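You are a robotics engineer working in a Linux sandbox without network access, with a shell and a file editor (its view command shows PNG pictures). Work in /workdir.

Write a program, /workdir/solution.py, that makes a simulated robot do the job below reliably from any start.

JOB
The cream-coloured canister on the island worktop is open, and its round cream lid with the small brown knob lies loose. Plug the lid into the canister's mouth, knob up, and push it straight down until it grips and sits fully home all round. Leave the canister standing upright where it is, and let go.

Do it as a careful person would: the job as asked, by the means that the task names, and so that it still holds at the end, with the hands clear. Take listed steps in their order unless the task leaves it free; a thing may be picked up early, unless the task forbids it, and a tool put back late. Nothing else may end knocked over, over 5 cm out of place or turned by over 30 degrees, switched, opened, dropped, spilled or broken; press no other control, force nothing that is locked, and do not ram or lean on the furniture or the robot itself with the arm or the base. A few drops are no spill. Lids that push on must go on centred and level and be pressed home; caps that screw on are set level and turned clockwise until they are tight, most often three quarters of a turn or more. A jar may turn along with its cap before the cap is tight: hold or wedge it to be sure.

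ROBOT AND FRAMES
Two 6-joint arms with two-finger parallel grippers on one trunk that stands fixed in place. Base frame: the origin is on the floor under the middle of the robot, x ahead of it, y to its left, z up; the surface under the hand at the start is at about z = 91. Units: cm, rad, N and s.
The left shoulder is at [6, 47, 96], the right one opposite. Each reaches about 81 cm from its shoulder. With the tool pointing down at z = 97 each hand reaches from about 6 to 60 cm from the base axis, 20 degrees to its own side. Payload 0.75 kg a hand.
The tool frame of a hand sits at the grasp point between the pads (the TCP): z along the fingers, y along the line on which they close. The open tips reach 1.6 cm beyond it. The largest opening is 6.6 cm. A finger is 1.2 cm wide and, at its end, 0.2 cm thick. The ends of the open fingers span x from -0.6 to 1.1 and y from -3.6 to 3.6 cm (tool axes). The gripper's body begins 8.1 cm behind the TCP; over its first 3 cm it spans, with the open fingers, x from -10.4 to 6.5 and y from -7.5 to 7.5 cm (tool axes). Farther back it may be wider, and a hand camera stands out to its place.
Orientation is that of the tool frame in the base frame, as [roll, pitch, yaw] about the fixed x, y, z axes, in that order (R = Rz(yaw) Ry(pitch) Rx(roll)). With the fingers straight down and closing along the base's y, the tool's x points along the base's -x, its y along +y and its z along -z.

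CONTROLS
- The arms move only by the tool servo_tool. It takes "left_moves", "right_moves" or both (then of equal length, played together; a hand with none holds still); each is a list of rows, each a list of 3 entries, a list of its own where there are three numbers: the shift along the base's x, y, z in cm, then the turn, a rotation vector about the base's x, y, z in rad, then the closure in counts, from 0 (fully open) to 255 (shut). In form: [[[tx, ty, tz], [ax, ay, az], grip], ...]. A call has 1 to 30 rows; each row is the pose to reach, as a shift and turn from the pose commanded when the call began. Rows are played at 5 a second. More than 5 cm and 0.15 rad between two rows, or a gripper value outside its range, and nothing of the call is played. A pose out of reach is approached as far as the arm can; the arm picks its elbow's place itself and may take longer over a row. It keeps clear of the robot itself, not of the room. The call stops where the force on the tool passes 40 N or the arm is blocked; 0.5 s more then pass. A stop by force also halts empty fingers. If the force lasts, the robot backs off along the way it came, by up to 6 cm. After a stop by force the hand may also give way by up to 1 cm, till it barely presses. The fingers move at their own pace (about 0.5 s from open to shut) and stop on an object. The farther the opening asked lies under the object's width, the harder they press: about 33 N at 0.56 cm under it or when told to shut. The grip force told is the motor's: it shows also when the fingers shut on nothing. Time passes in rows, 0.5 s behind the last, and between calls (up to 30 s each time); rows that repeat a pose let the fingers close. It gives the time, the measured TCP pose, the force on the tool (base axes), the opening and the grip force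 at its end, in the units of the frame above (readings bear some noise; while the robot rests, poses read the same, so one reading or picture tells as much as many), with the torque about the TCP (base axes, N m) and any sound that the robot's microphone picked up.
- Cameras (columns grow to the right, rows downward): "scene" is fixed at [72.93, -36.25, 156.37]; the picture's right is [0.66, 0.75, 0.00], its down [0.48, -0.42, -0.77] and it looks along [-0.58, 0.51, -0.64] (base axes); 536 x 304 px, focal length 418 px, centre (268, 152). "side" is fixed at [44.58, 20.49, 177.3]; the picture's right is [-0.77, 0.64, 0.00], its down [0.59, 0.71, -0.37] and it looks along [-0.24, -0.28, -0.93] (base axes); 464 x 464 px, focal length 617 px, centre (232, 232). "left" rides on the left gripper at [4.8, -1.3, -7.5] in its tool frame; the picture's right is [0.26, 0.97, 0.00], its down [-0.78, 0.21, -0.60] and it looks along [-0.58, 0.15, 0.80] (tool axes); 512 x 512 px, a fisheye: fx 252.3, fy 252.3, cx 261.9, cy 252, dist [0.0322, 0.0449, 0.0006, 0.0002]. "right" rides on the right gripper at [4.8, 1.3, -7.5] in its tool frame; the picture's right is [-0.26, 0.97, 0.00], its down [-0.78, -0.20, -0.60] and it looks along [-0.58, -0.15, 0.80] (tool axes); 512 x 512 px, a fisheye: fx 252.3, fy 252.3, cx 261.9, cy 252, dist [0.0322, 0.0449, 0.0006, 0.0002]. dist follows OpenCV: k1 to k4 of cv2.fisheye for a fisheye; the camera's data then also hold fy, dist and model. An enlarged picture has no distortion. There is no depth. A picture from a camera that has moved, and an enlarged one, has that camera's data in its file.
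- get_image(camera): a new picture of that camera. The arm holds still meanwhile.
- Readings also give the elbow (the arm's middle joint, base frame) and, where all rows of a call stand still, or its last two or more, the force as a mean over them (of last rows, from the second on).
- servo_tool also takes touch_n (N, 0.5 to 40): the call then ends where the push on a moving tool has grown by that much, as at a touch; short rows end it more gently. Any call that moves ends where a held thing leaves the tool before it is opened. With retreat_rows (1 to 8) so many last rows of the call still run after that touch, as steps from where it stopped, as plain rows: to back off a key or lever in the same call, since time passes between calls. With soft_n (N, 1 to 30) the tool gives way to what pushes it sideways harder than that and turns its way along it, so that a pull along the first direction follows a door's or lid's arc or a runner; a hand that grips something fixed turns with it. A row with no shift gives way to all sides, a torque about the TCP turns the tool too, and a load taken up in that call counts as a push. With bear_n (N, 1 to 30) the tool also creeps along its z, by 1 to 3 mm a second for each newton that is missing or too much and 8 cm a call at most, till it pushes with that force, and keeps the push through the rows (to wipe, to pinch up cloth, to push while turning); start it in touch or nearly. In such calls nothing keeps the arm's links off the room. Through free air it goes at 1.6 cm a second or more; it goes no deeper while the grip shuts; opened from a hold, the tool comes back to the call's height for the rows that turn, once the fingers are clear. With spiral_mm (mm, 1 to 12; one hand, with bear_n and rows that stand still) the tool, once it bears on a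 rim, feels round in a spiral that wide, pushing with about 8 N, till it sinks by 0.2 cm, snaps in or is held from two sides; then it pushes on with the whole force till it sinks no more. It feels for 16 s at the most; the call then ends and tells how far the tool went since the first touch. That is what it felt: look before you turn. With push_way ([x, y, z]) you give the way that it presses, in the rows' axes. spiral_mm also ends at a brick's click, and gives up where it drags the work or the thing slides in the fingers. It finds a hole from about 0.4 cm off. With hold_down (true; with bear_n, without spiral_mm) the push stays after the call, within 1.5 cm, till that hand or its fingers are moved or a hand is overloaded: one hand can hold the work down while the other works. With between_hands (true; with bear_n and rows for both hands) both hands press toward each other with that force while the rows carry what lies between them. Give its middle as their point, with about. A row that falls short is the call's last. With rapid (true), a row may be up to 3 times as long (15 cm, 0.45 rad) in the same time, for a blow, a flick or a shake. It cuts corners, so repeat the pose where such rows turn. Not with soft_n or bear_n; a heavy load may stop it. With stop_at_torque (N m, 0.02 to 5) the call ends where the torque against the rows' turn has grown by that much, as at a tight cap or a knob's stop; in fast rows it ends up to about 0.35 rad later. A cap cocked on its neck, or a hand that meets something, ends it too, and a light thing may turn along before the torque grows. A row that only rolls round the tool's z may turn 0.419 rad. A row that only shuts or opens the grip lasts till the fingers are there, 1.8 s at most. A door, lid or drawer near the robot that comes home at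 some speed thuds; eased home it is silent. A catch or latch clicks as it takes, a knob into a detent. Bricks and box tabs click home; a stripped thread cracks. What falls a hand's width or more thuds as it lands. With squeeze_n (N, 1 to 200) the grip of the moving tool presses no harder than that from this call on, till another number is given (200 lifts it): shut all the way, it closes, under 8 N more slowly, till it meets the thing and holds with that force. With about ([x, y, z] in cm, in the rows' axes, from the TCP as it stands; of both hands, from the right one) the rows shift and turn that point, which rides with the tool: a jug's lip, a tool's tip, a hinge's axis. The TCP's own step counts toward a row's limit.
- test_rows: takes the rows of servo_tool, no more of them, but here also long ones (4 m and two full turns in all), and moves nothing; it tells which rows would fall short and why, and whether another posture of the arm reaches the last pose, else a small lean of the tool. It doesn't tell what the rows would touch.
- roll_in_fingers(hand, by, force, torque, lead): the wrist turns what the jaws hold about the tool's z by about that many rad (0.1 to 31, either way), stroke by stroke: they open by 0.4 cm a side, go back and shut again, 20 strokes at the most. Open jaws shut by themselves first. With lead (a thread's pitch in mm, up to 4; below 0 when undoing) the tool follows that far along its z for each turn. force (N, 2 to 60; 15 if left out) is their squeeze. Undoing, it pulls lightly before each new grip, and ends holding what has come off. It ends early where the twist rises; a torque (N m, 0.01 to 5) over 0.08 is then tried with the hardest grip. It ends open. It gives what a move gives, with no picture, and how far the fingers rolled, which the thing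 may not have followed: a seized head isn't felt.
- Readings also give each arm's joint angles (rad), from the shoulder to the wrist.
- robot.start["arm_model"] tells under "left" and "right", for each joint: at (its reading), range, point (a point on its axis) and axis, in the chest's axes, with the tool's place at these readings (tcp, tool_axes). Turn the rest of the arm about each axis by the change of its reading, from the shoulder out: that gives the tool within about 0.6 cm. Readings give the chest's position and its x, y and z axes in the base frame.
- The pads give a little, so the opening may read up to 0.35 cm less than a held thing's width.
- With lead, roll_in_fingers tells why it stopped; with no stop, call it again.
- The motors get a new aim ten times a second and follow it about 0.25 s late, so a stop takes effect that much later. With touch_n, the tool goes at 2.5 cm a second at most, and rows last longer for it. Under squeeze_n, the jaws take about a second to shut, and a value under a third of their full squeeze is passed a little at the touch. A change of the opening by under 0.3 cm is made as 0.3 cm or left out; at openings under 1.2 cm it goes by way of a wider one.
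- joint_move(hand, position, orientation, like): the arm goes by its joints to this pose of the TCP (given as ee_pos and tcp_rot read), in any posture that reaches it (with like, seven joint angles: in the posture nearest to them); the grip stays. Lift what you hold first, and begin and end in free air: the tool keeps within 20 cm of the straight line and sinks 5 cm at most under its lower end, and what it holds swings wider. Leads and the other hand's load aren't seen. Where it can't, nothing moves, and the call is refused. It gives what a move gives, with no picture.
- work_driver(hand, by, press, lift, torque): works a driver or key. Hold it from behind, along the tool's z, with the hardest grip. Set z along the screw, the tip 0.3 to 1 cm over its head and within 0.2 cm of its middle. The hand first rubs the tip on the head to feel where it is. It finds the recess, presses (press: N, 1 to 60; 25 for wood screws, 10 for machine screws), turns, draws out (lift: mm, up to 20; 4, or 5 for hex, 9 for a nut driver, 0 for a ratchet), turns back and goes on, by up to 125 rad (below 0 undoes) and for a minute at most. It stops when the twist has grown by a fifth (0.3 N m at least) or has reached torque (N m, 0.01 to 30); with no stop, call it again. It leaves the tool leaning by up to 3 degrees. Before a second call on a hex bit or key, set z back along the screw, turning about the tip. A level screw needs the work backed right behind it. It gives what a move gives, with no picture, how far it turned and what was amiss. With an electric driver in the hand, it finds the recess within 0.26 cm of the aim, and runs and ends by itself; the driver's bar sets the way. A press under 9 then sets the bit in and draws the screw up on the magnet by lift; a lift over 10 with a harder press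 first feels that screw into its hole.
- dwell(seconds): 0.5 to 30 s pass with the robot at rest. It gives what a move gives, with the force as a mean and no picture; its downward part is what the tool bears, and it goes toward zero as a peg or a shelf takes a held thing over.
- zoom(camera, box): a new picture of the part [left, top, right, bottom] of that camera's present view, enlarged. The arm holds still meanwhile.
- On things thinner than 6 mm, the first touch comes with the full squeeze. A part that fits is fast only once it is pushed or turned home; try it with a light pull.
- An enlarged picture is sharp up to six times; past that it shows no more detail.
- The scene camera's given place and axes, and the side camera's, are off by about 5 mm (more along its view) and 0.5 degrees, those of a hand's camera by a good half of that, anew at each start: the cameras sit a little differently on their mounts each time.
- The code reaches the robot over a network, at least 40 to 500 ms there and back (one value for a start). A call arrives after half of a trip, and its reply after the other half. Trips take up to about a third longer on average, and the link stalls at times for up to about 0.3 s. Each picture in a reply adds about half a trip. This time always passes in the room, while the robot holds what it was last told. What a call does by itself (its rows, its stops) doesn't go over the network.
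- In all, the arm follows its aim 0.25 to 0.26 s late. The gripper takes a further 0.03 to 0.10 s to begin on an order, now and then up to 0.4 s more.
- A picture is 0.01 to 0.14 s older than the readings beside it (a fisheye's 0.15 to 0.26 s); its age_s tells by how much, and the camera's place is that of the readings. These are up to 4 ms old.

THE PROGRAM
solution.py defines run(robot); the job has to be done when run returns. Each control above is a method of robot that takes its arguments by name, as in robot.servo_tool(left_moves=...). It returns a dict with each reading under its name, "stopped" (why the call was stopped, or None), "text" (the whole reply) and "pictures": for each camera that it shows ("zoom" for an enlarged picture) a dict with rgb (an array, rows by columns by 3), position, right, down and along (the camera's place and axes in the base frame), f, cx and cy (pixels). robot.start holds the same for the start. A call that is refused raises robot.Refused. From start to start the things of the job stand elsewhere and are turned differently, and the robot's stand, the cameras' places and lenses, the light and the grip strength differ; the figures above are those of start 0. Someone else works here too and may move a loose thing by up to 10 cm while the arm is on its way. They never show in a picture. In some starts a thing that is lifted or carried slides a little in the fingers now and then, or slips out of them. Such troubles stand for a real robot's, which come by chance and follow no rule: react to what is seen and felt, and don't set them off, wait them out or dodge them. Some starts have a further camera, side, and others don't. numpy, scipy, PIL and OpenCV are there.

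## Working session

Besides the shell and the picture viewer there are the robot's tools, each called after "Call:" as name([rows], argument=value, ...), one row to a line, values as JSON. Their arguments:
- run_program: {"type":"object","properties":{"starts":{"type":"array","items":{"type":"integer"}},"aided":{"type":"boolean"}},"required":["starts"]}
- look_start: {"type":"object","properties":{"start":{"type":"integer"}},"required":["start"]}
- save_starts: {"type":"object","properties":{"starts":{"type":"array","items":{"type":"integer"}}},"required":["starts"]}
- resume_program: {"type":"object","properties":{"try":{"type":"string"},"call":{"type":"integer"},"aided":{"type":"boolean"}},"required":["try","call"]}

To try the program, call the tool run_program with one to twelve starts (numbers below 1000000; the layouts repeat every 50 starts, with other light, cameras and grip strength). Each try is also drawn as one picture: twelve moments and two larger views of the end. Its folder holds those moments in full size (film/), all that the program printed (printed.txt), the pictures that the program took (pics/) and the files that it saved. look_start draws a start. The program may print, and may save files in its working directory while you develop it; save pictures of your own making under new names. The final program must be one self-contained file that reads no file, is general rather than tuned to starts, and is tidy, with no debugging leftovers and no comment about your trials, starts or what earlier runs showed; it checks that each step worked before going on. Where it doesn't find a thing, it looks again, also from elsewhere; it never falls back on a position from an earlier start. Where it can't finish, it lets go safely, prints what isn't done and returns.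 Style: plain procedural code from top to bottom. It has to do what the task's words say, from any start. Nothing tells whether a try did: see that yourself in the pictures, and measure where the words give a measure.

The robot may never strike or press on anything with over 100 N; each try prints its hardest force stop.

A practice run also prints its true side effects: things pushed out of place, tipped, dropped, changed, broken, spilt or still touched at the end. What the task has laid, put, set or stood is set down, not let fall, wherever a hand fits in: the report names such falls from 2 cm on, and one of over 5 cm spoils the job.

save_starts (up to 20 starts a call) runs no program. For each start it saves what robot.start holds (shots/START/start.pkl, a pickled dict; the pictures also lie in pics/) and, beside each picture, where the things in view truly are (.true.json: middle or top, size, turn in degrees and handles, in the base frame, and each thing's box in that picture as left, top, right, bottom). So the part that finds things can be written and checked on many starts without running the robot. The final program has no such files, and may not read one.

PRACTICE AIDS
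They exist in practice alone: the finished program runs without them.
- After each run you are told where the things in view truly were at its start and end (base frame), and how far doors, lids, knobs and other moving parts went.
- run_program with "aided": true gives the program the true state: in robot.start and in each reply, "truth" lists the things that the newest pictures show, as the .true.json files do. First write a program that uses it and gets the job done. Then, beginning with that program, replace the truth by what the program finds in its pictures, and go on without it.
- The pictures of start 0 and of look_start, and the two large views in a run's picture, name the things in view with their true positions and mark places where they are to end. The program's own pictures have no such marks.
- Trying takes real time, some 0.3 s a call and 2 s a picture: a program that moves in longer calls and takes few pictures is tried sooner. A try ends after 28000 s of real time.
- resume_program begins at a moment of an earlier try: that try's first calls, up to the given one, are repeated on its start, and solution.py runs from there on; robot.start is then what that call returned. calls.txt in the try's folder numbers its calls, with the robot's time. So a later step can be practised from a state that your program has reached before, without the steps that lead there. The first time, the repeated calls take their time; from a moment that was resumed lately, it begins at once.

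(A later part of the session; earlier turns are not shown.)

```bash
cd /workdir && cat build.sh && wc -l src/* && cat src/c_arm.py
```

```text
cd /workdir/src; cat a_head.py b_fit.py b_find.py c_arm.py d_job.py > ../final.py; cp ../final.py ../solution.py; [ "$1" = final ] || cat z_debug.py >> ../solution.py; cd ..; python3 -m py_compile solution.py; wc -l final.py
   66 src/a_head.py
   62 src/b_find.py
  261 src/b_fit.py
  346 src/c_arm.py
  434 src/d_job.py
   94 src/z_aided.py
   61 src/z_debug.py
   52 src/z_inject.py
    6 src/z_noside.py
 1382 total


# ---------------------------------------------------------------- arm geometry

def tool_pose(state, hand):
    reading = state["reading"]
    return (np.array(reading[hand + "_ee_pos"]),
            Rotation.from_euler("xyz", reading[hand + "_tcp_rot"]).as_matrix())


def shoulder(state, hand):
    return np.array(state["model"][hand]["point"][1]) + state["chest"]


def bearing(state, hand, point):
    """Direction and distance of a point from the shoulder, seen from above."""
    dx, dy = point[:2] - shoulder(state, hand)[:2]
    return np.arctan2(dy, dx), np.hypot(dx, dy)


def tool_axes(heading, tilt):
    """Fingers leaning from straight down toward the heading, and closing level."""
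    along = np.array([np.sin(tilt) * np.cos(heading), np.sin(tilt) * np.sin(heading), -np.cos(tilt)])
    across = np.array([-np.sin(heading), np.cos(heading), 0.0])
    return np.column_stack([np.cross(across, along), across, along])


def forward(state, hand, angles):
    """Tool place, tool axes and Jacobian at these joint angles."""
    model = state["model"][hand]
    axes, shift, lines = np.eye(3), state["chest"].copy(), []
    for joint, angle in zip(JOINTS, angles):
        axis, point = unit(np.array(model["axis"][joint])), np.array(model["point"][joint])
        lines.append((axes @ axis, axes @ point + shift))
        step = turn(axis * (angle - model["at"][joint]))
        shift = shift + axes @ (point - step @ point)
        axes = axes @ step
    place = axes @ model["tcp"] + shift
    jacobian = np.array([np.r_[np.cross(axis, place - point), axis] for axis, point in lines]).T
    return place, axes @ np.array(model["tool_axes"]).T, jacobian


def inverse(state, hand, place, axes):
    """Joint angles for a tool pose near the present one."""
    angles = np.array(state["reading"][hand + "_joint angles"])[JOINTS]
    weight = np.array([1, 1, 1, 20, 20, 20])
    for _ in range(20):
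        at, at_axes, jacobian = forward(state, hand, angles)
        jacobian = jacobian * weight[:, None]
        error = np.r_[place - at, turn_between(at_axes, axes)] * weight
        step = np.linalg.solve(jacobian.T @ jacobian + 0.05 * np.eye(6), jacobian.T @ error)
        angles = angles + step / max(1.0, np.abs(step).max() / 0.3)
        if np.abs(step).max() < 2e-5:
            break
    return angles


def swept(state, hand, start, goal, fractions):
    """Places and axes on the way between two poses, going round the shoulder."""
    (angle0, radius0), (angle1, radius1) = bearing(state, hand, start[0]), bearing(state, hand, goal[0])
    angle = angle0 + fractions * (angle1 - angle0)
    radius = radius0 + fractions * (radius1 - radius0)
    x, y, _ = shoulder(state, hand)
    places = np.column_stack([x + radius * np.cos(angle), y + radius * np.sin(angle),
                              start[0][2] + fractions * (goal[0][2] - start[0][2])])
    local0, local1 = turn(-angle0 * UP) @ start[1], turn(-angle1 * UP) @ goal[1]
    return places, turn(np.outer(angle, UP)) @ turn(np.outer(fractions, turn_between(local0, local1))) @ local0


def hand_length(state, hand):
    model = state["model"][hand]
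    return np.linalg.norm(np.array(model["tcp"]) - model["point"][5])


def to_wrist(state, hand, pose):
    return pose[0] - hand_length(state, hand) * pose[1][:, 2] - shoulder(state, hand)


def span(state, hand, pose):
    """How far the wrist is from the shoulder."""
    return np.linalg.norm(to_wrist(state, hand, pose))


def wrist_bend(state, hand, pose):
    """The least angle between forearm and fingers from this pose upward; near zero the arm can't hold a line."""
    x, y, z = to_wrist(state, hand, pose)
    slope = np.arccos(min(1.0, span(state, hand, pose) / ARM_LENGTH)) - np.arctan2(z, np.hypot(x, y))
    downward, sideways, _ = pose[1][:, 2] @ tool_axes(np.arctan2(y, x), np.pi / 2 - slope)
    return np.hypot(max(downward, 0.0), sideways) if downward > -0.2 else 0.0


def within_reach(state, hand, pose, limit):
    """The pose, drawn toward the shoulder at the same height till the span is within the limit."""
    place, axes = pose
    inward = unit((shoulder(state, hand) - place) * [1, 1, 0])
    for _ in range(80):
        if span(state, hand, (place, axes)) <= limit:
            break
        place = place + 0.5 * inward
    return place, axes


def above(state, hand, pose):
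    """The pose at travelling height from which the hand comes down to this one."""
    return within_reach(state, hand, (np.r_[pose[0][:2], max(TRAVEL_Z, pose[0][2])], pose[1]), MAX_SPAN - 1.5)


def holding_pose(knob, axes):
    return knob - axes @ KNOB_IN_TOOL, axes


def standoff(pose, distance):
    return pose[0] - distance * pose[1][:, 2] + 0.25 * distance * UP, pose[1]


def pose_over(state, hand, point, tilt, height=TRAVEL_Z):
    """The pose over a point with the fingers leaning away from the shoulder."""
    return np.r_[point[:2], height], tool_axes(bearing(state, hand, point)[0], tilt)


# ---------------------------------------------------------------- planning

def hand_outline():
    """Points on the open gripper and the wrist, in tool axes."""
    slices = [(1.6, -0.6, 0.6, 3.6), (-1.5, -1.5, 1.5, 4.8), (-5.0, -2.5, 2.5, 6.5), (-8.1, -10.4, 6.5, 7.5),
              (-11.1, -10.4, 6.5, 7.5), (-15.0, -4.5, 4.5, 4.5), (-20.0, -4.5, 4.5, 4.5)]
    return np.array([[x, y, z] for z, low, high, half in slices
                     for x in np.linspace(low, high, 4) for y in np.linspace(-half, half, 5)])


HAND_OUTLINE = hand_outline()


def clearance(state, hand, start, goal, can):
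    """Least distance of the gripper, the forearm and a held lid from the canister on this way."""
    places, axes = swept(state, hand, start, goal, np.linspace(0, 1, 7))
    wrists = places - hand_length(state, hand) * axes[:, :, 2]
    inward = unit((shoulder(state, hand) - wrists) * [1, 1, 0])
    forearm = np.concatenate([wrists + k * (inward - 0.15 * UP) for k in range(0, 31, 5)])
    gripper = (places[:, None] + HAND_OUTLINE @ axes.transpose(0, 2, 1)).reshape(-1, 3)
    skirt = places + axes @ KNOB_IN_TOOL - KNOB_HEIGHT * UP

    def distance(points, radius):
        beside = np.linalg.norm(points[:, :2] - can[:2], axis=1) - CAN_RADIUS - radius
        return np.maximum(beside, points[:, 2] - RIM_Z).min()

    return min(distance(gripper, 0.0), distance(forearm, 0.0) - 3.5, distance(skirt, LID_RADIUS))


def posture_cost(state, hand, pose):
    length, bend = span(state, hand, pose), wrist_bend(state, hand, pose)
    if length > MAX_SPAN or bend < MIN_BEND:
        return np.inf
    return 0.4 * max(0.0, length - 54.0) + 8.0 * max(0.0, 0.4 - bend)


def closeness_cost(distance):
    return np.inf if distance < 0.8 else 1.3 * max(0.0, 4.0 - distance)


def tilt_cost(tilt):
    return 20.0 * (tilt - BEST_TILT) ** 2


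def shifting_cost(knob, spot):
    """Far spots cost more, and so do those toward the worktop's front edge."""
    return 0.05 * np.linalg.norm(spot - knob) + 0.6 * max(0.0, knob[0] - spot[0] - 5.0)


def placing_cost(state, hand, can, tilt):
    return max(posture_cost(state, hand, pose_over(state, hand, can, tilt, height)) for height in (HOME_Z, TRAVEL_Z))


def best_grip(state, hand, knob, can, tilts, to_place):
    """Cost and pose of the easiest grip on the knob; to_place, it must also reach over the canister."""
    best = np.inf, None
    for tilt in tilts:
        least = tilt_cost(tilt) + (placing_cost(state, hand, can, tilt) if to_place else 0.0)
        for swing in SWINGS if least < best[0] else []:
            pose = holding_pose(knob, tool_axes(bearing(state, hand, knob)[0] + swing, tilt))
            failures = sum(way @ pose[1][:, 2] > np.cos(0.15) for way in state["failed_grips"])
            cost = least + 1.5 * abs(swing) + posture_cost(state, hand, pose) + failures
            if cost < best[0] and knob[2] < RIM_Z:
                cost += closeness_cost(min(clearance(state, hand, pose, above(state, hand, pose), can),
                                           clearance(state, hand, pose, standoff(pose, 6.0), can)))
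            if cost < best[0]:
                best = cost, pose
    return best


def tilt_of(pose):
    return np.arccos(-pose[1][2, 2])


def plan(state, knob, can, spots):
    """The hand, its grip and where it sets the lid down for the other hand (None: on the canister)."""
    best = np.inf, None
    for hand in OTHER:
        cost, grip = best_grip(state, hand, knob, can, TILTS, True)
        if cost < best[0]:
            best = cost, (hand, grip, None)
    placer = min(OTHER, key=lambda hand: bearing(state, hand, can)[1])
    for giver in OTHER:
        grips = [best_grip(state, giver, knob, can, [tilt], False) for tilt in TILTS]
        least = RELAY_COST + min(cost for cost, _ in grips)
        for spot in spots if least < best[0] else []:
            onward = shifting_cost(knob, spot) + best_grip(state, placer, spot, can, TILTS, True)[0]
            for tilt, (cost, grip) in zip(TILTS, grips):
                cost += RELAY_COST + onward
                if cost >= best[0]:
                    continue
                laying_cost, laying = best_grip(state, giver, spot, can, [tilt], False)
                cost += laying_cost - tilt_cost(tilt)
                if cost < best[0] and knob[2] < RIM_Z:
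                    cost += closeness_cost(clearance(state, giver, grip, laying, can))
                if cost < best[0]:
                    best = cost, (giver, grip, laying)
    if best[1] is None:
        raise Setback("there is no clear way to bring the lid to the canister")
    return best[1]


# ---------------------------------------------------------------- moving

def joint_angles(state, hand):
    return inverse(state, hand, *tool_pose(state, hand))


def note_reply(state, reply):
    """Keeps the readings, and tells from the last sound whether the lid's seal has snapped in or popped out."""
    state["reading"] = reply
    heard = str(reply.get("heard"))
    if "snap" in heard or "pop" in heard:
        state["seated"] = heard.rfind("snap") > heard.rfind("pop")
    return reply


def play_rows(state, hand, shifts, turns):
    rows = [[shift.tolist(), rotation.tolist(), state["grip"][hand]] for shift, rotation in zip(shifts, turns)]
    reply = note_reply(state, state["robot"].servo_tool(**{hand + "_moves": rows}))
    if reply["stopped"]:
        state["aim"][hand] = joint_angles(state, hand)
        raise Setback(f"a move was stopped: {reply['stopped']}")


def travel(state, hand, goal, stride=2.4):
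    """A smooth move that ends within a centimetre or so of the goal."""
    start = tool_pose(state, hand)
    places, axes = swept(state, hand, start, goal, np.linspace(0, 1, 11))
    distance = 10 * np.linalg.norm(np.diff(places, axis=0), axis=1).max()
    angle = 10 * max(np.linalg.norm(turn_between(*pair)) for pair in zip(axes, axes[1:]))
    count = int(np.ceil(max(distance / stride, angle / 0.06, 2)))
    time = np.arange(1, count + 1) / count
    places, axes = swept(state, hand, start, goal, time - 0.5 * np.sin(2 * np.pi * time) / (2 * np.pi))
    origin = start
    for part in np.array_split(np.arange(count), (count + 29) // 30):
        play_rows(state, hand, places[part] - origin[0], Rotation.from_matrix(axes[part] @ origin[1].T).as_rotvec())
        origin = places[part[-1]], axes[part[-1]]
    places, axes = swept(state, hand, start, goal, np.array([max(0.0, 1.0 - 6.0 / (distance + 1e-6)), 1.0]))
    last_stretch = inverse(state, hand, places[1], axes[1]) - inverse(state, hand, places[0], axes[0])
    state["aim"][hand] = joint_angles(state, hand) + last_stretch


def nudge(state, hand, goal):
    """A short move that also takes up the dead band of each joint that has to turn back, and learns its width."""
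    angles, play = joint_angles(state, hand), state["play"][hand]
    place, axes, jacobian = forward(state, hand, angles)
    lag = np.clip(state["aim"][hand] - angles, -play, play)
    wanted = inverse(state, hand, *goal) - angles
    effect = np.abs(wanted) * np.maximum(np.linalg.norm(jacobian[:3], axis=0), 5.0)
    wanted[effect < np.where(wanted * lag < 0, 0.02 + 3.0 * play, 0.02)] = 0.0
    way = np.sign(wanted)
    order = wanted + np.abs(way) * (way * play - lag)
    new_place, new_axes, _ = forward(state, hand, angles + order)
    shift, rotation = new_place - place, turn_between(axes, new_axes)
    count = int(np.clip(np.ceil(max(np.linalg.norm(shift) / 0.8, np.linalg.norm(rotation) / 0.04)), 1, 30))
    fractions = np.arange(1, count + 1) / count
    play_rows(state, hand, np.outer(fractions, shift), np.outer(fractions, rotation))
    moved = joint_angles(state, hand) - angles
    overshoot = np.clip((moved - wanted) * way, -0.01, 0.02) * (way * lag < 0)
    state["play"][hand] = play = np.clip(play - 0.25 * overshoot, 0.4 * JOINT_PLAY, 1.6 * JOINT_PLAY)
    state["aim"][hand] = angles + np.where(np.abs(moved) > 0.004, moved + np.sign(moved) * play, lag + order)


def settle(state, hand, goal, tolerance, tries=6):
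    """Nudges till the readings are at the goal, to the tolerance sideways and twice that in height."""
    for _ in range(tries):
        place, axes = tool_pose(state, hand)
        error = goal[0] - place
        if (np.hypot(*error[:2]) < tolerance and abs(error[2]) < 2 * tolerance
                and np.linalg.norm(turn_between(axes, goal[1])) < 0.02):
            break
        nudge(state, hand, goal)


def set_grip(state, hand, grip):
    state["grip"][hand] = grip
    play_rows(state, hand, np.zeros((3, 3)), np.zeros((3, 3)))


def rest(state):
    """Lets the arms come to rest, so that pictures and readings agree."""
    note_reply(state, state["robot"].dwell(seconds=0.5))


def holds_knob(state, hand):
    return state["grip"][hand] == SHUT and 1.4 < state["reading"][hand + "_gripper_width"] < 2.5


def rise(state, hand):
    """Up to travelling height, unless the hand is there already."""
    pose = tool_pose(state, hand)
    if pose[0][2] < TRAVEL_Z - 1.5:
        travel(state, hand, above(state, hand, pose))
        settle(state, hand, above(state, hand, pose), 0.7, 2)
    if tool_pose(state, hand)[0][2] < TRAVEL_Z - 2.0:
        raise Setback("the hand did not rise clear of the canister")


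def own_side(state, hand):
    return np.array([0.0, np.sign(shoulder(state, hand)[1]), 0.0])


def park(state, hand):
    """Out of the other arm's way, high and on its own side; a held lid stays level and over the worktop."""
    rise(state, hand)
    pose, side = tool_pose(state, hand), own_side(state, hand)
    if pose[0] @ side < 34.0:
        if holds_knob(state, hand):
            travel(state, hand, pose_over(state, hand, [pose[0][0], 0.0, 0.0] + 36.0 * side, tilt_of(pose)))
        else:
            travel(state, hand, pose_over(state, hand, [32.0, 0.0, 0.0] + 42.0 * side, 0.45, TRAVEL_Z + 5.0), 3.0)


def park_both(state):
    """Parks the hands; one that holds the lid goes last."""
    for hand in sorted(OTHER, key=lambda hand: holds_knob(state, hand)):
        park(state, hand)


def lookout_pose(state, hand, point):
    """A pose from which the hand's camera looks down at the point, past the fingertips."""
    heading = bearing(state, hand, point)[0]
    axes = tool_axes(heading, np.radians(55))
    place = np.r_[point[:2] - 18.0 * np.array([np.cos(heading), np.sin(heading)]), RIM_Z + 15.0]
    return within_reach(state, hand, (place, axes), MAX_SPAN - 2.0)
```

```bash
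cd /workdir && cat src/d_job.py
```

```text
# ---------------------------------------------------------------- looking

def look(state, camera):
    return make_view(camera, state["robot"].get_image(camera=camera)["pictures"][camera])


def look_with(state, cameras):
    return [look(state, camera) for camera in cameras]


def enlarged(state, camera, box):
    view = make_view(camera, state["robot"].zoom(camera=camera, box=box)["pictures"]["zoom"])
    view["box"] = box
    return view


def close_ups(state, views, centre, radius):
    """Enlarged views of a ball, from those of the cameras that have its middle in their picture."""
    enlargements = []
    for view in views:
        if in_picture(view, project(view, centre), 0):
            ball = centre + radius * np.concatenate([np.roll(circle(12), k, axis=1) for k in range(3)])
            pixels = np.clip(project(view, ball), 0, view["image"].shape[1::-1])
            box = np.r_[pixels.min(axis=0), pixels.max(axis=0)].astype(int).tolist()
            enlargements.append(enlarged(state, view["camera"], box))
    return enlargements


def best_guesses(guesses, count):
    places = []
    for _, place in sorted(guesses, key=lambda guess: -guess[0]):
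        if all(np.linalg.norm(place - other) > 3.0 for other in places):
            places.append(place)
    return places[:count]


def spot_lid(state, views):
    """The lid, on the worktop or on the canister, or None where these views don't show it."""
    for height, leeway, lean in ((TABLE_Z + KNOB_HEIGHT, 0.1, 0.02), (HOME_Z + 0.7, 0.8, 0.08)):
        for guess in best_guesses([guess for view in views for guess in knob_guesses(view, height)], 2):
            zooms = close_ups(state, views, guess - 2.0 * UP, 8.5)
            if zooms:
                bodies, _, seen = fit_lid(zooms, {}, guess, np.eye(3), [2, 2, leeway, lean, lean, 0], 2.0)
                shown = any(share["lid"] > 0.4 and share["lid"] + share["knob"] > 0.85 for share in seen)
                if shown and abs(bodies["lid"]["place"][2] - height) < 2.5 * leeway:
                    return bodies["lid"]
    return None


def fit_canister(zooms, place, lid=None):
    """The canister near this place, or None where the views don't show it."""
    bodies = {"can": placed(place, np.eye(3), [2, 2, 0, 0, 0, 0])}
    if lid is not None:
        bodies["lid"] = dict(lid)
    search(zooms, bodies, "can" if lid is None else "lid", 3.0)
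    for view, share in zip(zooms, fit(zooms, bodies)[1]):
        top = share["mouth" if lid is None else "lid"]
        view["shows_can"] = top > 0.35 and share["wall"] > 0.1 and top + share["wall"] > 0.9
    return bodies["can"] if any(view["shows_can"] for view in zooms) else None


def spot_canister(state, views):
    """The open canister, or None where these views don't show it."""
    for guess in best_guesses([guess for view in views for guess in mouth_guesses(view)], 4):
        zooms = close_ups(state, views, guess - 3.0 * UP, 10.0)
        can = fit_canister(zooms, guess) if zooms else None
        if can is not None:
            return can
    return None


def find(state, spot, name):
    """Looks for a thing; where it is hidden, moves the arms aside, then free hands' cameras over the worktop."""
    free = [hand for hand in OTHER if not holds_knob(state, hand)]
    for stage in range(4):
        if stage == 1:
            park_both(state)
        for hand in free if stage > 1 else []:
            ahead = [50.0, 0.0, RIM_Z] + (28.0 if stage == 2 else 8.0) * own_side(state, hand)
            travel(state, hand, lookout_pose(state, hand, ahead), stride=3.0)
        rest(state)
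        for cameras in [state["fixed"]] + [[hand] for hand in free if stage]:
            thing = spot(state, look_with(state, cameras))
            if thing is not None:
                return thing
    state["vain_searches"] += 1
    raise Setback(f"the {name} is not to be seen")


def check_unmoved(state, spot, thing, name):
    now = spot(state, look_with(state, state["fixed"]))
    if now is not None and np.linalg.norm((now["place"] - thing["place"])[:2]) > 2.5:
        raise Setback(f"the {name} has been moved")


def note_fingertips(state, hand, view):
    """Learns from the open fingers' outline where the grasp point truly is, as seen from the hand's camera."""
    if state["fingertips"][hand][0] < 0.85:
        share, grasp_point = fit_fingers(view, *tool_pose(state, hand))
        if share > state["fingertips"][hand][0]:
            state["fingertips"][hand] = share, (grasp_point - view["place"]) @ view["axes"]


def sight_lid(state, hand, lid, distance):
    """The lid as the hand's camera sees it, and the shift that would bring its knob between the pads."""
    rest(state)
    view = dict(look(state, hand), slop=np.zeros(6))
    note_fingertips(state, hand, view)
    slop = [1.5, 1.5, 1.5, 0.06, 0.06, 0]
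    bodies, _, seen = fit_lid([view], {}, lid["place"], lid["axes"], slop, distance)
    if seen[0]["lid"] + 0.25 * seen[0]["knob"] < 0.45:
        raise Setback("the hand's camera does not show the lid")
    if np.linalg.norm(bodies["lid"]["place"] - lid["place"]) > 1.0 + 1.1 * distance:
        raise Setback("the lid has been moved")
    pads = view["place"] + view["axes"] @ state["fingertips"][hand][1] + tool_pose(state, hand)[1] @ KNOB_IN_TOOL
    return bodies["lid"], bodies["lid"]["place"] - pads


def fit_on_canister(lid, can):
    """Height of the skirt over the rim, its distance from the canister's axis, and the lid's lean."""
    offset = lid["place"] - KNOB_HEIGHT * lid["axes"][:, 2] - can["place"]
    return offset[2], np.hypot(*offset[:2]), np.arccos(np.clip(lid["axes"][2, 2], -1, 1))


def look_again(state, view):
    """A new picture of the same part. The camera's fitted pose follows any creep that its arm's readings show."""
    new = enlarged(state, view["camera"], view["box"])
    place, axes = view["believed"]
    new.update(placed(view["place"] + new["place"] - place, view["axes"] @ axes.T @ new["axes"], FITTED_CAMERA_SLOP))
    return new


def watch(state, views, can, knob, axes, distance):
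    """The lid and the canister, measured in new pictures from the cameras that were set on the canister."""
    rest(state)
    views = [look_again(state, view) for view in views]
    others = {"can": placed(can["place"], np.eye(3), [0.1, 0.1, 0, 0, 0, 0])}
    bodies, _, seen = fit_lid(views, others, knob, axes, [1, 1, 1, 0.1, 0.1, 0], distance)
    can_shares = [max(share["mouth"], share["wall"]) for share in seen]
    if max(share["lid"] for share in seen) < 0.35 or np.mean(can_shares) < 0.35:
        raise Setback("the lid and the canister are not where they should be")
    return bodies["lid"], bodies["can"]


def set_cameras_on(state, hand, can, lid=None):
    """Brings the free hand's camera near; gives the canister and the views that show it, with their true poses."""
    observer = OTHER[hand]
    rise(state, observer)
    travel(state, observer, lookout_pose(state, observer, can["place"]), stride=3.0)
    rest(state)
    zooms = close_ups(state, look_with(state, [observer] + state["fixed"]), can["place"] + 1.5 * UP, 10.5)
    for shift in 2.0 * np.r_[[np.zeros(3), UP, -UP], circle(6)]:
        views = [dict(view, place=view["place"] + (view["camera"] == observer) * view["axes"] @ shift)
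                 for view in zooms]
        found = fit_canister(views, can["place"], lid)
        if all(view["shows_can"] for view in views if view["camera"] == observer):
            break
    if found is None:
        raise Setback("the canister is not where it was")
    return [view for view in views if view["shows_can"]], found


# ---------------------------------------------------------------- taking the lid and putting it down

def approach(state, hand, grip, lid, can):
    """To a hand's breadth from the knob, coming down only if the things have stayed where they were."""
    park(state, OTHER[hand])
    rise(state, hand)
    near = standoff(grip, 6.0)
    travel(state, hand, above(state, hand, near), stride=3.0)
    if lid["place"][2] < RIM_Z:
        check_unmoved(state, spot_lid, lid, "lid")
        check_unmoved(state, spot_canister, can, "canister")
    travel(state, hand, near)


def grasp(state, hand, axes, lid):
    """Steers the open fingers round the knob by the hand's camera, and shuts them."""
    lid, shift = sight_lid(state, hand, lid, 3.0)
    for distance in (3.0, 1.0):
        settle(state, hand, standoff((tool_pose(state, hand)[0] + shift, axes), distance), 0.15, 3)
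        lid, shift = sight_lid(state, hand, lid, 0.0)
    for _ in range(8):
        if np.linalg.norm(shift) > 3.5:
            raise Setback("the lid has been moved")
        settle(state, hand, (tool_pose(state, hand)[0] + shift, axes), 0.08, 2)
        lid, shift = sight_lid(state, hand, lid, 0.0)
        if np.hypot(*shift[:2]) < 0.2 and abs(shift[2]) < 0.15:
            break
    if np.linalg.norm(shift) > 0.35:
        raise Setback("the fingers did not get round the knob")
    state.update(taken_at=tool_pose(state, hand), seated=False, attempts=0)
    set_grip(state, hand, SHUT)
    if not holds_knob(state, hand):
        raise Setback("the fingers did not close on the knob")


def room_near(state, lid_place, can):
    cameras = state["fixed"] + [hand for hand in OTHER if not holds_knob(state, hand)]
    return free_spots(look_with(state, cameras), lid_place, can["place"])


def fetch(state, lid, can):
    """Takes the lid by its knob. Gives the hand, and the pose at which it must lay the lid down, if any."""
    hand, grip, laying = plan(state, lid["place"], can["place"], room_near(state, lid["place"], can))
    approach(state, hand, grip, lid, can)
    state["failed_grips"].append(grip[1][:, 2])
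    grasp(state, hand, grip[1], lid)
    state["failed_grips"].pop()
    return hand, laying


def let_go(state, hand):
    """Opens a little and lifts the fingertips first, so that they can't drag the lid along."""
    set_grip(state, hand, AJAR)
    place, axes = tool_pose(state, hand)
    for _ in range(6):
        nudge(state, hand, (place + UP, axes))
        if tool_pose(state, hand)[0][2] > place[2] + 0.6:
            break
    set_grip(state, hand, OPEN)
    travel(state, hand, standoff(tool_pose(state, hand), 7.0))


def lay_down(state, hand, goal):
    """Carries the lid to this pose, lowers it till the worktop takes it, and lets go."""
    (x, y, height), axes = goal
    if state["taken_at"][0][2] < RIM_Z:
        height = state["taken_at"][0][2]
    start = tool_pose(state, hand)
    if start[0][2] > height + 4.0:
        rise(state, hand)
        travel(state, hand, above(state, hand, goal))
    else:
        settle(state, hand, (np.r_[start[0][:2], height + 2.5], start[1]), 0.4, 2)
    travel(state, hand, (np.array([x, y, height + 2.5]), axes), stride=1.6)
    settle(state, hand, (np.array([x, y, height + 1.2]), axes), 0.3, 3)
    stalls = 0
    for _ in range(14):
        before = tool_pose(state, hand)[0][2]
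        nudge(state, hand, (np.array([x, y, before - 0.35]), axes))
        stalls = stalls + 1 if before - tool_pose(state, hand)[0][2] < 0.12 else 0
        if stalls == 3:
            break
    let_go(state, hand)


def put_aside(state, hand):
    """Lays the lid on the nearest bare piece of worktop that the hand can reach well."""
    can = find(state, spot_canister, "canister")
    near, tilt = state["taken_at"][0], tilt_of(state["taken_at"])
    best = np.inf, None
    for spot in room_near(state, near, can):
        cost, pose = best_grip(state, hand, spot, can["place"], [tilt], False)
        best = min(best, (cost + 0.1 * np.linalg.norm(spot - near), pose), key=lambda option: option[0])
    if best[1] is None:
        raise Setback("there is no room to lay the lid down")
    park(state, OTHER[hand])
    lay_down(state, hand, best[1])


# ---------------------------------------------------------------- putting the lid on

def carry_over(state, hand, can):
    """Waits beside the canister while the cameras are set on it, then holds the lid over its mouth."""
    tilt = tilt_of(state["taken_at"])
    beside = pose_over(state, hand, can["place"] + 13.0 * own_side(state, hand), tilt)
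    travel(state, hand, beside)
    views, can = set_cameras_on(state, hand, can)
    settle(state, hand, beside, 0.6, 2)
    travel(state, hand, holding_pose(*pose_over(state, hand, can["place"], tilt)), stride=1.5)
    return views, can


def centred_pose(state, hand, lid, can, gap, level):
    """The tool's pose with the skirt over the mouth at this gap, and with the lid levelled if asked."""
    place, axes = tool_pose(state, hand)
    skirt = lid["place"] - KNOB_HEIGHT * lid["axes"][:, 2]
    rotation = turn(np.cross(lid["axes"][:, 2], UP) * level)
    return can["place"] + gap * UP + rotation @ (place - skirt), rotation @ axes


def lower_onto_rim(state, hand, views, can):
    """Centres, levels and lowers the lid, a look before each step, till its skirt is round the rim."""
    place, axes = tool_pose(state, hand)
    lid, can = watch(state, views, can, place + axes @ KNOB_IN_TOOL, np.eye(3), 2.5)
    stalls = 0
    for _ in range(45):
        gap, offset, lean = fit_on_canister(lid, can)
        place, axes = tool_pose(state, hand)
        if not holds_knob(state, hand) or lean > 0.35:
            raise Setback("the lid has slipped in the fingers")
        if gap < -0.55 and offset < 0.4:
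            return can
        if gap < 0.3 and (stalls >= 4 or offset > 0.3 or lean > 0.09):
            stalls = 0
            settle(state, hand, (place + 1.8 * UP, axes), 0.3, 3)
        elif gap < 0.3:
            nudge(state, hand, centred_pose(state, hand, lid, can, gap - 0.4, False))
            stalls += tool_pose(state, hand)[0][2] > place[2] - 0.15
        elif lean > 0.035 or offset > 0.1 + 0.25 * max(0.0, gap - 0.9):
            safe = 0.6 + LID_RADIUS * lean + 0.5 * offset
            settle(state, hand, centred_pose(state, hand, lid, can, max(min(gap, 3.0), safe), lean > 0.02), 0.06, 3)
        else:
            lower = 0.55 * gap if gap > 1.1 else gap - 0.5
            nudge(state, hand, centred_pose(state, hand, lid, can, lower, gap > 1.5 and lean > 0.02))
        new_place, new_axes = tool_pose(state, hand)
        rotation = new_axes @ axes.T
        lid, can = watch(state, views, can, new_place + rotation @ (lid["place"] - place), rotation @ lid["axes"], 0.0)
    raise Setback("the lid did not go over the rim")


def press_home(state, hand):
    """Pushes straight down till the lid snaps home, or with full force, and lets go while still pushing lightly."""
    start, pushed, done = tool_pose(state, hand)[0], 0.0, False
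    state["pressing"] = True
    while not done:
        done = state["seated"]
        drift = np.clip((start - tool_pose(state, hand)[0]) * [1, 1, 0], -0.15, 0.15)
        play_rows(state, hand, [drift - 0.5 * UP], np.zeros((1, 3)))
        pushed += 0.5
        if pushed > 7.0 or np.linalg.norm(state["reading"][hand + "_ft_force"]) > 35.0:
            state["seated"], done = state["seated"] or pushed > 4.0, True
    spring = pushed - (start - tool_pose(state, hand)[0])[2]
    if spring > 2.5:
        play_rows(state, hand, np.outer(np.linspace(0.25, 1.0, 4), (spring - 2.0) * UP), np.zeros((4, 3)))
    state["aim"][hand] = joint_angles(state, hand)
    let_go(state, hand)
    state["pressing"] = False


def is_home(state, lid, can):
    gap, offset, lean = fit_on_canister(lid, can)
    return state["seated"] and gap < 0.6 - SEAT_DEPTH and offset < 0.7 and lean < 0.05


# ---------------------------------------------------------------- the job

def free_the_hands(state):
    """Lets go unless a lid hangs loose in the fingers, and lifts both hands. Gives the hand with the lid, if any."""
    rest(state)
    for hand in OTHER:
        if state["grip"][hand] != OPEN and (state["pressing"] or state["seated"] or not holds_knob(state, hand)):
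            let_go(state, hand)
        rise(state, hand)
    state["pressing"] = False
    return next((hand for hand in OTHER if holds_knob(state, hand)), None)


def inspect_lid_on_canister(state, lid):
    """Measures a lid that lies on the canister from close by."""
    hand = min(OTHER, key=lambda hand: bearing(state, hand, lid["place"])[1])
    park(state, hand)
    views, can = set_cameras_on(state, hand, placed(np.r_[lid["place"][:2], RIM_Z], np.eye(3), []), lid)
    return watch(state, views, can, lid["place"], lid["axes"], 2.0)


def work(state):
    """One round, from a fresh look at how things stand. Tells whether the lid is home at its end."""
    hand = free_the_hands(state)
    if hand is None:
        lid, entered = find(state, spot_lid, "lid"), False
        if lid["place"][2] < RIM_Z:
            can = find(state, spot_canister, "canister")
        else:
            lid, can = inspect_lid_on_canister(state, lid)
            if is_home(state, lid, can):
                return True
            gap, offset, lean = fit_on_canister(lid, can)
            entered = gap < -0.3 and offset < 0.4 and lean < 0.09
        hand, laying = fetch(state, lid, can)
        if entered:
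            press_home(state, hand)
            return False
        if laying is not None:
            check_unmoved(state, spot_canister, can, "canister")
            lay_down(state, hand, laying)
            park(state, hand)
            return False
        rise(state, hand)
    can = find(state, spot_canister, "canister")
    state["attempts"] += 1
    reach = span(state, hand, pose_over(state, hand, can["place"], tilt_of(state["taken_at"])))
    if state["attempts"] > 2 or reach > MAX_SPAN + 0.7:
        put_aside(state, hand)
        return False
    views, can = carry_over(state, hand, can)
    can = lower_onto_rim(state, hand, views, can)
    press_home(state, hand)
    return is_home(state, *watch(state, views, can, np.r_[can["place"][:2], HOME_Z], np.eye(3), 0.0))


def put_back(state, hand):
    lay_down(state, hand, state["taken_at"])


def give_up(state):
    """Puts a held lid down, if need be where it was taken, and draws the hands back."""
    for put_down in (put_aside, put_back):
        try:
            hand = free_the_hands(state)
            if hand is not None:
                put_down(state, hand)
            park_both(state)
            return
        except (Setback, state["robot"].Refused) as reason:
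            print(f"While letting go: {reason}.")


def run(robot):
    state = {"robot": robot, "reading": robot.start, "model": robot.start["arm_model"],
             "chest": np.array(robot.start["chest position"]),
             "fixed": [camera for camera in robot.start["pictures"] if camera not in OTHER],
             "grip": dict.fromkeys(OTHER, OPEN), "play": dict.fromkeys(OTHER, JOINT_PLAY), "aim": {},
             "fingertips": dict.fromkeys(OTHER, (-1.0, None)),
             "taken_at": None, "failed_grips": [], "attempts": 0, "vain_searches": 0,
             "pressing": False, "seated": False}
    for hand in OTHER:
        state["aim"][hand] = joint_angles(state, hand)
        note_fingertips(state, hand, make_view(hand, robot.start["pictures"][hand]))
    for _ in range(ROUNDS):
        try:
            if work(state):
                park_both(state)
                print("The lid is home on the canister.")
                return
        except (Setback, robot.Refused) as reason:
            print(f"Setback: {reason}.")
        if state["vain_searches"] == VAIN_SEARCHES:
            break
    give_up(state)
    print("Not done: the lid is not seen to be home on the canister.")
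```

```bash
cd /workdir && cat src/a_head.py && cat src/z_debug.py && cat t38.py && cat probe_pull.py | tail -60; ls; ls tries 2>/dev/null | tail -40
```

```text
"""Put the knobbed lid on the open canister and press it home.

Lengths are in cm and angles in rad, in the robot's base frame, unless said otherwise.
"""
import cv2
import numpy as np
from scipy import ndimage
from scipy.spatial.transform import Rotation

UP = np.array([0.0, 0.0, 1.0])
OTHER = {"left": "right", "right": "left"}

# The things. Profiles are (radius, height) pairs, with heights from the middle of the knob.
TABLE_Z = 91.0
RIM_Z = TABLE_Z + 13.5
CAN_RADIUS = 5.3
MOUTH_RADIUS = 5.2
LID_RADIUS = 5.6
KNOB_HEIGHT = 3.85          # middle of the knob over the lower edge of the lid's skirt
SEAT_DEPTH = 1.4            # the skirt reaches so far under the rim when the lid is home
HOME_Z = RIM_Z + KNOB_HEIGHT - SEAT_DEPTH
LID_PROFILE = np.array([[5.51, -3.85], [5.55, -3.67], [5.51, -2.28], [5.41, -2.09], [4.96, -1.71], [3.0, -1.39],
                        [0.5, -1.25]])
KNOB_PROFILE = np.array([[0.5, -0.6], [1.03, -0.23], [1.07, -0.04], [1.02, 0.29], [0.69, 0.54], [0.1, 0.56]])

# The arms.
JOINTS = [0, 1, 3, 4, 5, 6]                          # the joints that turn
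JOINT_PLAY = np.array([3, 19, 8, 1, 3, 1]) * 1e-3    # half of the friction's dead band
KNOB_IN_TOOL = np.array([0.4, 0.0, 0.8])             # where the pads hold the knob
ARM_LENGTH, MAX_SPAN = 60.6, 57.5                    # from shoulder to wrist: stretched, and as used
MIN_BEND = 0.2                                       # of the wrist
TRAVEL_Z = RIM_Z + KNOB_HEIGHT + 5.0                 # a held lid clears the canister, even askew
TILTS = np.radians([28, 34, 40, 46, 52, 58, 64])     # of the fingers, from straight down
BEST_TILT = np.radians(40)
SWINGS = np.radians([0, -15, 15, -30, 30, -45, 45])  # of the fingers, from straight out of the shoulder
RELAY_COST = 2.5                                     # of passing the lid from hand to hand by way of the worktop
OPEN, AJAR, SHUT = 0, 122, 255
FINGERS = ("one finger", "other finger")
FINGER_CORNERS = np.array([[-1.23, 3.58, -2.0], [-0.02, 3.26, 1.47], [0.97, 3.29, 1.53], [1.54, 4.7, -1.5]])

# The cameras. A slop tells how far a pose may be off: three shifts, then three turns.
FIXED_CAMERA_SLOP = [0.5, 0.5, 0.5, 0.01, 0.01, 0.01]
HAND_CAMERA_SLOP = [1.0, 1.0, 1.0, 0.06, 0.06, 0.06]
FITTED_CAMERA_SLOP = [0.015, 0.015, 0.015, 0.0005, 0.0005, 0.0005]
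SPREADS = (8.0, 6.0, 5.0, 4.0, 3.0, 2.2, 1.6, 1.2, 1.0, 1.0, 1.0)    # edges are sought so many pixels off
CELL = 0.35                                                          # of the map on which things are sought
MAP = np.dstack(np.meshgrid(np.arange(10.0, 90.0, CELL), np.arange(-60.0, 55.0, CELL), indexing="ij"))

# The job is given up after so many rounds, or after so many searches that found nothing.
ROUNDS, VAIN_SEARCHES = 20, 3


class Setback(Exception):
    """A step did not work; the job goes on from a fresh look."""


def turn(vector):
    return Rotation.from_rotvec(vector).as_matrix()


def turn_between(start, goal):
    return Rotation.from_matrix(goal @ start.T).as_rotvec()


def unit(vectors):
    return vectors / (np.linalg.norm(vectors, axis=-1, keepdims=True) + 1e-12)


import pickle, functools, traceback
_T = {}; _LOG = []; _REC = []; _S = {}
def _upd(r):
    for t in (r.get('truth') or []):
        if t['name'] in ('lid', 'canister'): _T[t['name']] = t
    if 't' in r: _S['t'] = r['t']
    if r.get('heard'): _say('HEARD', r['heard'], 'pic' * bool(r.get('pictures')), 'ft' * ('left_ft_force' in r))
    return r
def _tr():
    l, c = _T.get('lid'), _T.get('canister')
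    return (f" | L{l['centre']}/{l['tilt']}" if l else '') + (f" C{c['centre'][:2]}/{c['tilt']}" if c else '')
def _say(*a): _LOG.append(f"{_S.get('t',0):.0f} " + ' '.join(str(x) for x in a) + _tr())
class _Spy:
    def __init__(s, r): s.r = r; s.start = _upd(r.start); s.Refused = r.Refused
    def __getattr__(s, n):
        return lambda **k: _upd(getattr(s.r, n)(**k))
def _wrap(name, after):
    f = globals()[name]
    def g(*a, **k):
        out = f(*a, **k); after(out, *a, **k); return out
    globals()[name] = g
def _pack(v): return {**{k: v[k] for k in ('camera', 'place', 'axes', 'believed', 'slop')}, 'lens': {**v['lens'], 'rgb': cv2.imencode('.png', v['lens']['rgb'])[1]}}
def _sh(seen): return ' '.join('/'.join(str(int(100 * s[k])) for k in ('knob', 'lid', 'mouth', 'wall')) for s in seen)
def _a(out, views, others, *rest_):
    _S['seen'] = _sh(out[2]); _REC.append(dict(kind='lid', t=_S.get('t'), views=[_pack(v) for v in views], others=others, args=rest_, out=out, truth=dict(_T)))
_wrap('fit_lid', _a)
def _a(out, zooms, place, lid=None):
    _say(' fit_can', place.round(1), out and out['place'].round(2), [(v['camera'], int(v['shows_can'])) for v in zooms])
    _REC.append(dict(kind='can', t=_S.get('t'), views=[_pack(v) for v in zooms], place=place, lid=lid, out=out, truth=dict(_T)))
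_wrap('fit_canister', _a)
_wrap('spot_lid', lambda o, st, v: _say('spot_lid', [x['camera'] for x in v], o and o['place'].round(1), _S.get('seen')))
_wrap('plan', lambda o, st, k, c, sp: _say('PLAN', o[0], round(np.degrees(tilt_of(o[1]))), o[2] and o[2][0].round(1), len(sp)))
_wrap('sight_lid', lambda o, st, h, l, d: _say(' sight', o[1].round(2), _S['seen'], 'fing %.2f' % st['fingertips'][h][0]))
def _a(o, st, v, *r):
    g, off, ln = fit_on_canister(*o); e = ''
    if 'lid' in _T and 'canister' in _T:
        e = (o[0]['place'] - 1.65 * o[0]['axes'][:, 2] - o[1]['place'] - (np.array(_T['lid']['centre']) - np.r_[_T['canister']['centre'][:2], RIM_Z])).round(2)
    _say(' watch gap %.2f off %.2f lean %.1f' % (g, off, np.degrees(ln)), 'err', e, _S['seen'])
_wrap('watch', _a)
for _n in ('set_grip', 'rise', 'press_home', 'let_go', 'lay_down', 'carry_over', 'approach'):
    _wrap(_n, lambda o, st, h, *r, _n=_n: _say(_n, h, st['reading'][h + '_ee_pos'], 'F', st['reading'][h + '_ft_force'], 'w', st['reading'][h + '_gripper_width'], 'snap' * st['seated']))
_MOV = []
_play = play_rows
def play_rows(state, hand, shifts, turns):
    b = state['reading']
    try: _play(state, hand, shifts, turns)
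    finally:
        pick = lambda r: {k[len(hand) + 1:]: v for k, v in r.items() if k.startswith(hand)}
        _MOV.append(dict(t=_S.get('t'), hand=hand, n=len(shifts), shift=np.array(shifts[-1]), turn=np.array(turns[-1]), before=pick(b), after=pick(state['reading']), by=traceback.extract_stack()[-2].name, ctx=[f.name for f in traceback.extract_stack()[-6:-1]], heard=state['reading'].get('heard'), truth=dict(_T)))
_work = work
def work(state):
    try: return _work(state)
    except Setback as e: _say('SETBACK', e, [f.name for f in traceback.extract_tb(e.__traceback__)][2:]); raise
_run = run
def run(robot):
    try: _run(_Spy(robot))
    finally:
        open('log.txt', 'w').write('\n'.join(_LOG) + '\n')
        pickle.dump(dict(rec=_REC, mov=_MOV, model=robot.start['arm_model'], chest=robot.start['chest position']), open('data.pkl', 'wb'))
import pickle,glob,numpy as np
from scipy.spatial.transform import Rotation as Ro
np.set_printoptions(precision=2,suppress=True,linewidth=200)
out=[]
for f in sorted(glob.glob('runs/0*/data.pkl')):
    if f[5:8]<'017': continue
    M=pickle.load(open(f,'rb'))['mov']
    for i,m in enumerate(M):
        if m['by']=='set_grip' and 'press_home' in m['ctx'] and 3<m['after']['gripper_width']<4:
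            A=Ro.from_euler('xyz',m['before']['tcp_rot']).as_matrix();p=np.array(m['before']['ee_pos']);y=A[:,1]*[1,1,0]
            seq=[]
            for n in M[i:i+7]:
                d=np.array(n['after']['ee_pos'])-p;seq.append('%.2f/%.2f%s'%(d@y,d[2],n['heard'] or ''))
                if n['after']['gripper_width']>6: break
            out.append((abs(A[2,1]),f[5:-9],np.degrees(np.arcsin(A[2,1])).round(1),m['before']['gripper_width'],m['before']['ft_force'][2],' '.join(seq)))
for o in sorted(out,reverse=True)[:26]: print(*o[1:])
print(len(out))
import numpy as np
def show(robot, s):
    r = robot.zoom(camera="scene", box=[220, 170, 275, 275])
    T = {t["name"]: t for t in r["truth"]}
    print(s["t"], s.get("heard"), s["stopped"], s["right_ee_pos"], "F", s["right_ft_force"], s["right_gripper_width"], "L", T["lid"]["centre"], T["lid"]["foot_top_z"], "C", T["canister"]["centre"], T["canister"]["foot_top_z"])
def run(robot):
    s = robot.start; show(robot, s)
    for i in range(10):
        s = robot.servo_tool(right_moves=[[[0, 0, 0.4 + 1.1 * (s["right_ft_force"][2] > 15)], [0, 0, 0], 255]]); show(robot, s)
        if s["stopped"] or s.get("heard"): break
__pycache__
an1.py
an2.py
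an3.py
build.sh
calib.py
common.py
dv.py
ends.py
exp1.py
final.py
lib0.py
ls_starts.py
mont.py
mv.py
my
pics
probe_pull.py
reach.py
runs
sheet.py
shots
sm.py
solution.py
solution_022.py
src
src_013
src_019
src_020
start0
t1.py
t10.py
t11.py
t12.py
t13.py
t14.py
t15.py
t16.py
t17.py
t18.py
t19.py
t2.py
t20.py
t21.py
t22.py
t23.py
t24.py
t25.py
t26.py
t27.py
t28.py
t29.py
t3.py
t30.py
t31.py
t32.py
t33.py
t34.py
t35.py
t36.py
t37.py
t38.py
t4.py
t5.py
t6.py
t7.py
t8.py
t9.py
tplan.py
vt.py
```

```bash
cd /workdir && sh build.sh final && python3 t38.py; ls runs | tail -30; sed -n 150,175p runs/023_start362/calls.txt | cut -c1-260
```

```text
1169 final.py
021_start257 15.6 1.87 18.4 -0.08/0.01 -0.08/0.06 -0.21/0.60 -0.01/1.04 -0.12/1.21
018_start239 15.5 1.91 15.9 0.20/-0.12 0.21/-0.06 0.16/0.41 0.17/0.50
019_start249 14.4 1.9 16.2 0.08/-0.09 0.05/-0.05 0.15/0.37 0.14/0.86 0.20/1.02
021_start262 -11.7 1.88 14.4 0.02/-0.05 0.07/0.01 0.07/1.12 0.25/1.15
017_start236 -10.3 1.95 18.8 -0.47/0.09 -0.42/0.15 -0.32/0.35 -0.36/0.49
017_start235 9.8 1.95 15.1 0.31/0.10 0.04/0.11 0.32/0.41 0.40/0.48
021_start264 9.7 1.98 16.7 0.03/0.02 0.04/-0.15 -0.05/1.04 -0.07/1.16
021_start254 9.2 1.91 17.9 0.03/0.02 0.06/-0.17 0.07/0.76 0.07/0.98
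019_start271 -5.9 1.95 13.0 0.40/-0.09 0.41/-0.01 0.38/0.58 0.46/0.69
019_start255 5.2 2.0 16.9 0.26/-0.03 0.17/-0.04 0.16/0.75 0.16/0.75
020_start267 -4.9 1.96 16.4 -0.01/0.01 0.06/-0.05 0.03/0.53 -0.05/0.91 -0.04/1.03
017_start246 4.7 1.99 15.1 -0.03/0.01 0.09/-0.18 -0.02/0.56 -0.01/0.60
019_start256 4.6 1.95 15.2 0.54/0.08 0.16/0.12 0.52/0.13 0.50/0.62 0.51/0.96 0.50/1.26
020_start265 -3.8 1.99 20.5 -0.19/0.10 -0.06/0.18 -0.23/0.77 -0.26/0.81
017_start248 -3.3 2.0 17.1 0.02/-0.33 0.00/-0.29 0.00/-0.11 -0.02/0.13
019_start280 2.2 1.99 14.3 0.12/-0.23 0.18/-0.19 0.10/0.13 0.12/0.53 0.12/0.70
020_start251 1.9 1.95 16.5 -0.04/-0.30 -0.22/-0.26 -0.18/0.19 0.14/0.61 0.13/0.71
020_start258 1.8 1.97 15.9 0.19/-0.20 0.21/-0.16 0.28/0.53 0.24/0.67
017_start245 1.6 1.96 11.1 0.02/0.00 0.02/0.21 0.08/0.56 0.12/0.59
021_start230 1.0 1.96 14.1 -0.12/-0.35 -0.12/-0.31 -0.04/0.34 -0.05/0.41
017_start237 0.8 1.95 13.2 0.00/0.04 -0.03/-0.18 0.05/0.83 0.10/1.09
019_start250 -0.8 2.0 17.0 0.03/0.04 0.11/-0.28 -0.05/0.52 0.02/1.04 0.15/1.16
020_start253 -0.8 1.95 17.5 0.01/0.01 -0.01/-0.23 0.01/0.54 0.16/0.70 0.16/0.92
020_start278 -0.6 2.01 16.4 -0.07/-0.41 -0.09/-0.17 -0.10/0.74 -0.14/0.84
020_start267 0.6 1.98 17.8 0.01/0.01 -0.14/0.04 -0.15/0.72 -0.15/0.84
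021_start265 0.5 1.96 18.3 0.14/-0.13 0.16/-0.07 0.11/0.43 0.21/0.87 0.13/0.96
55
023_start361
023_start362
023_start363
023_start364
023_start366
023_start367
023_start368
023_start376
023_start377
023_start386
023_start392
023_start396
024_start362
025_start362
026_start362
027_start362
028_start362
029_start362
030_start362
031_start362
032_start362
033_start362
034_start362
035_start362
036_start362
037_start362
038_start362
039_start362
040_start362
041_start362
150 123.6 s zoom
151 123.8 s zoom
152 127.4 s servo_tool
153 128.5 s dwell
154 128.6 s zoom
155 128.8 s zoom
156 128.9 s zoom
157 132.7 s servo_tool
158 133.6 s servo_tool
159 134.9 s servo_tool
160 136.0 s servo_tool
161 137.4 s servo_tool
162 138.8 s servo_tool
163 140.2 s servo_tool
164 141.3 s dwell
165 141.4 s zoom
166 141.6 s zoom
167 141.7 s zoom
168 143.0 s dwell
169 144.1 s dwell
170 144.2 s get_image
171 144.4 s get_image
172 144.7 s zoom
173 144.8 s zoom
174 146.1 s zoom
175 147.0 s zoom
```

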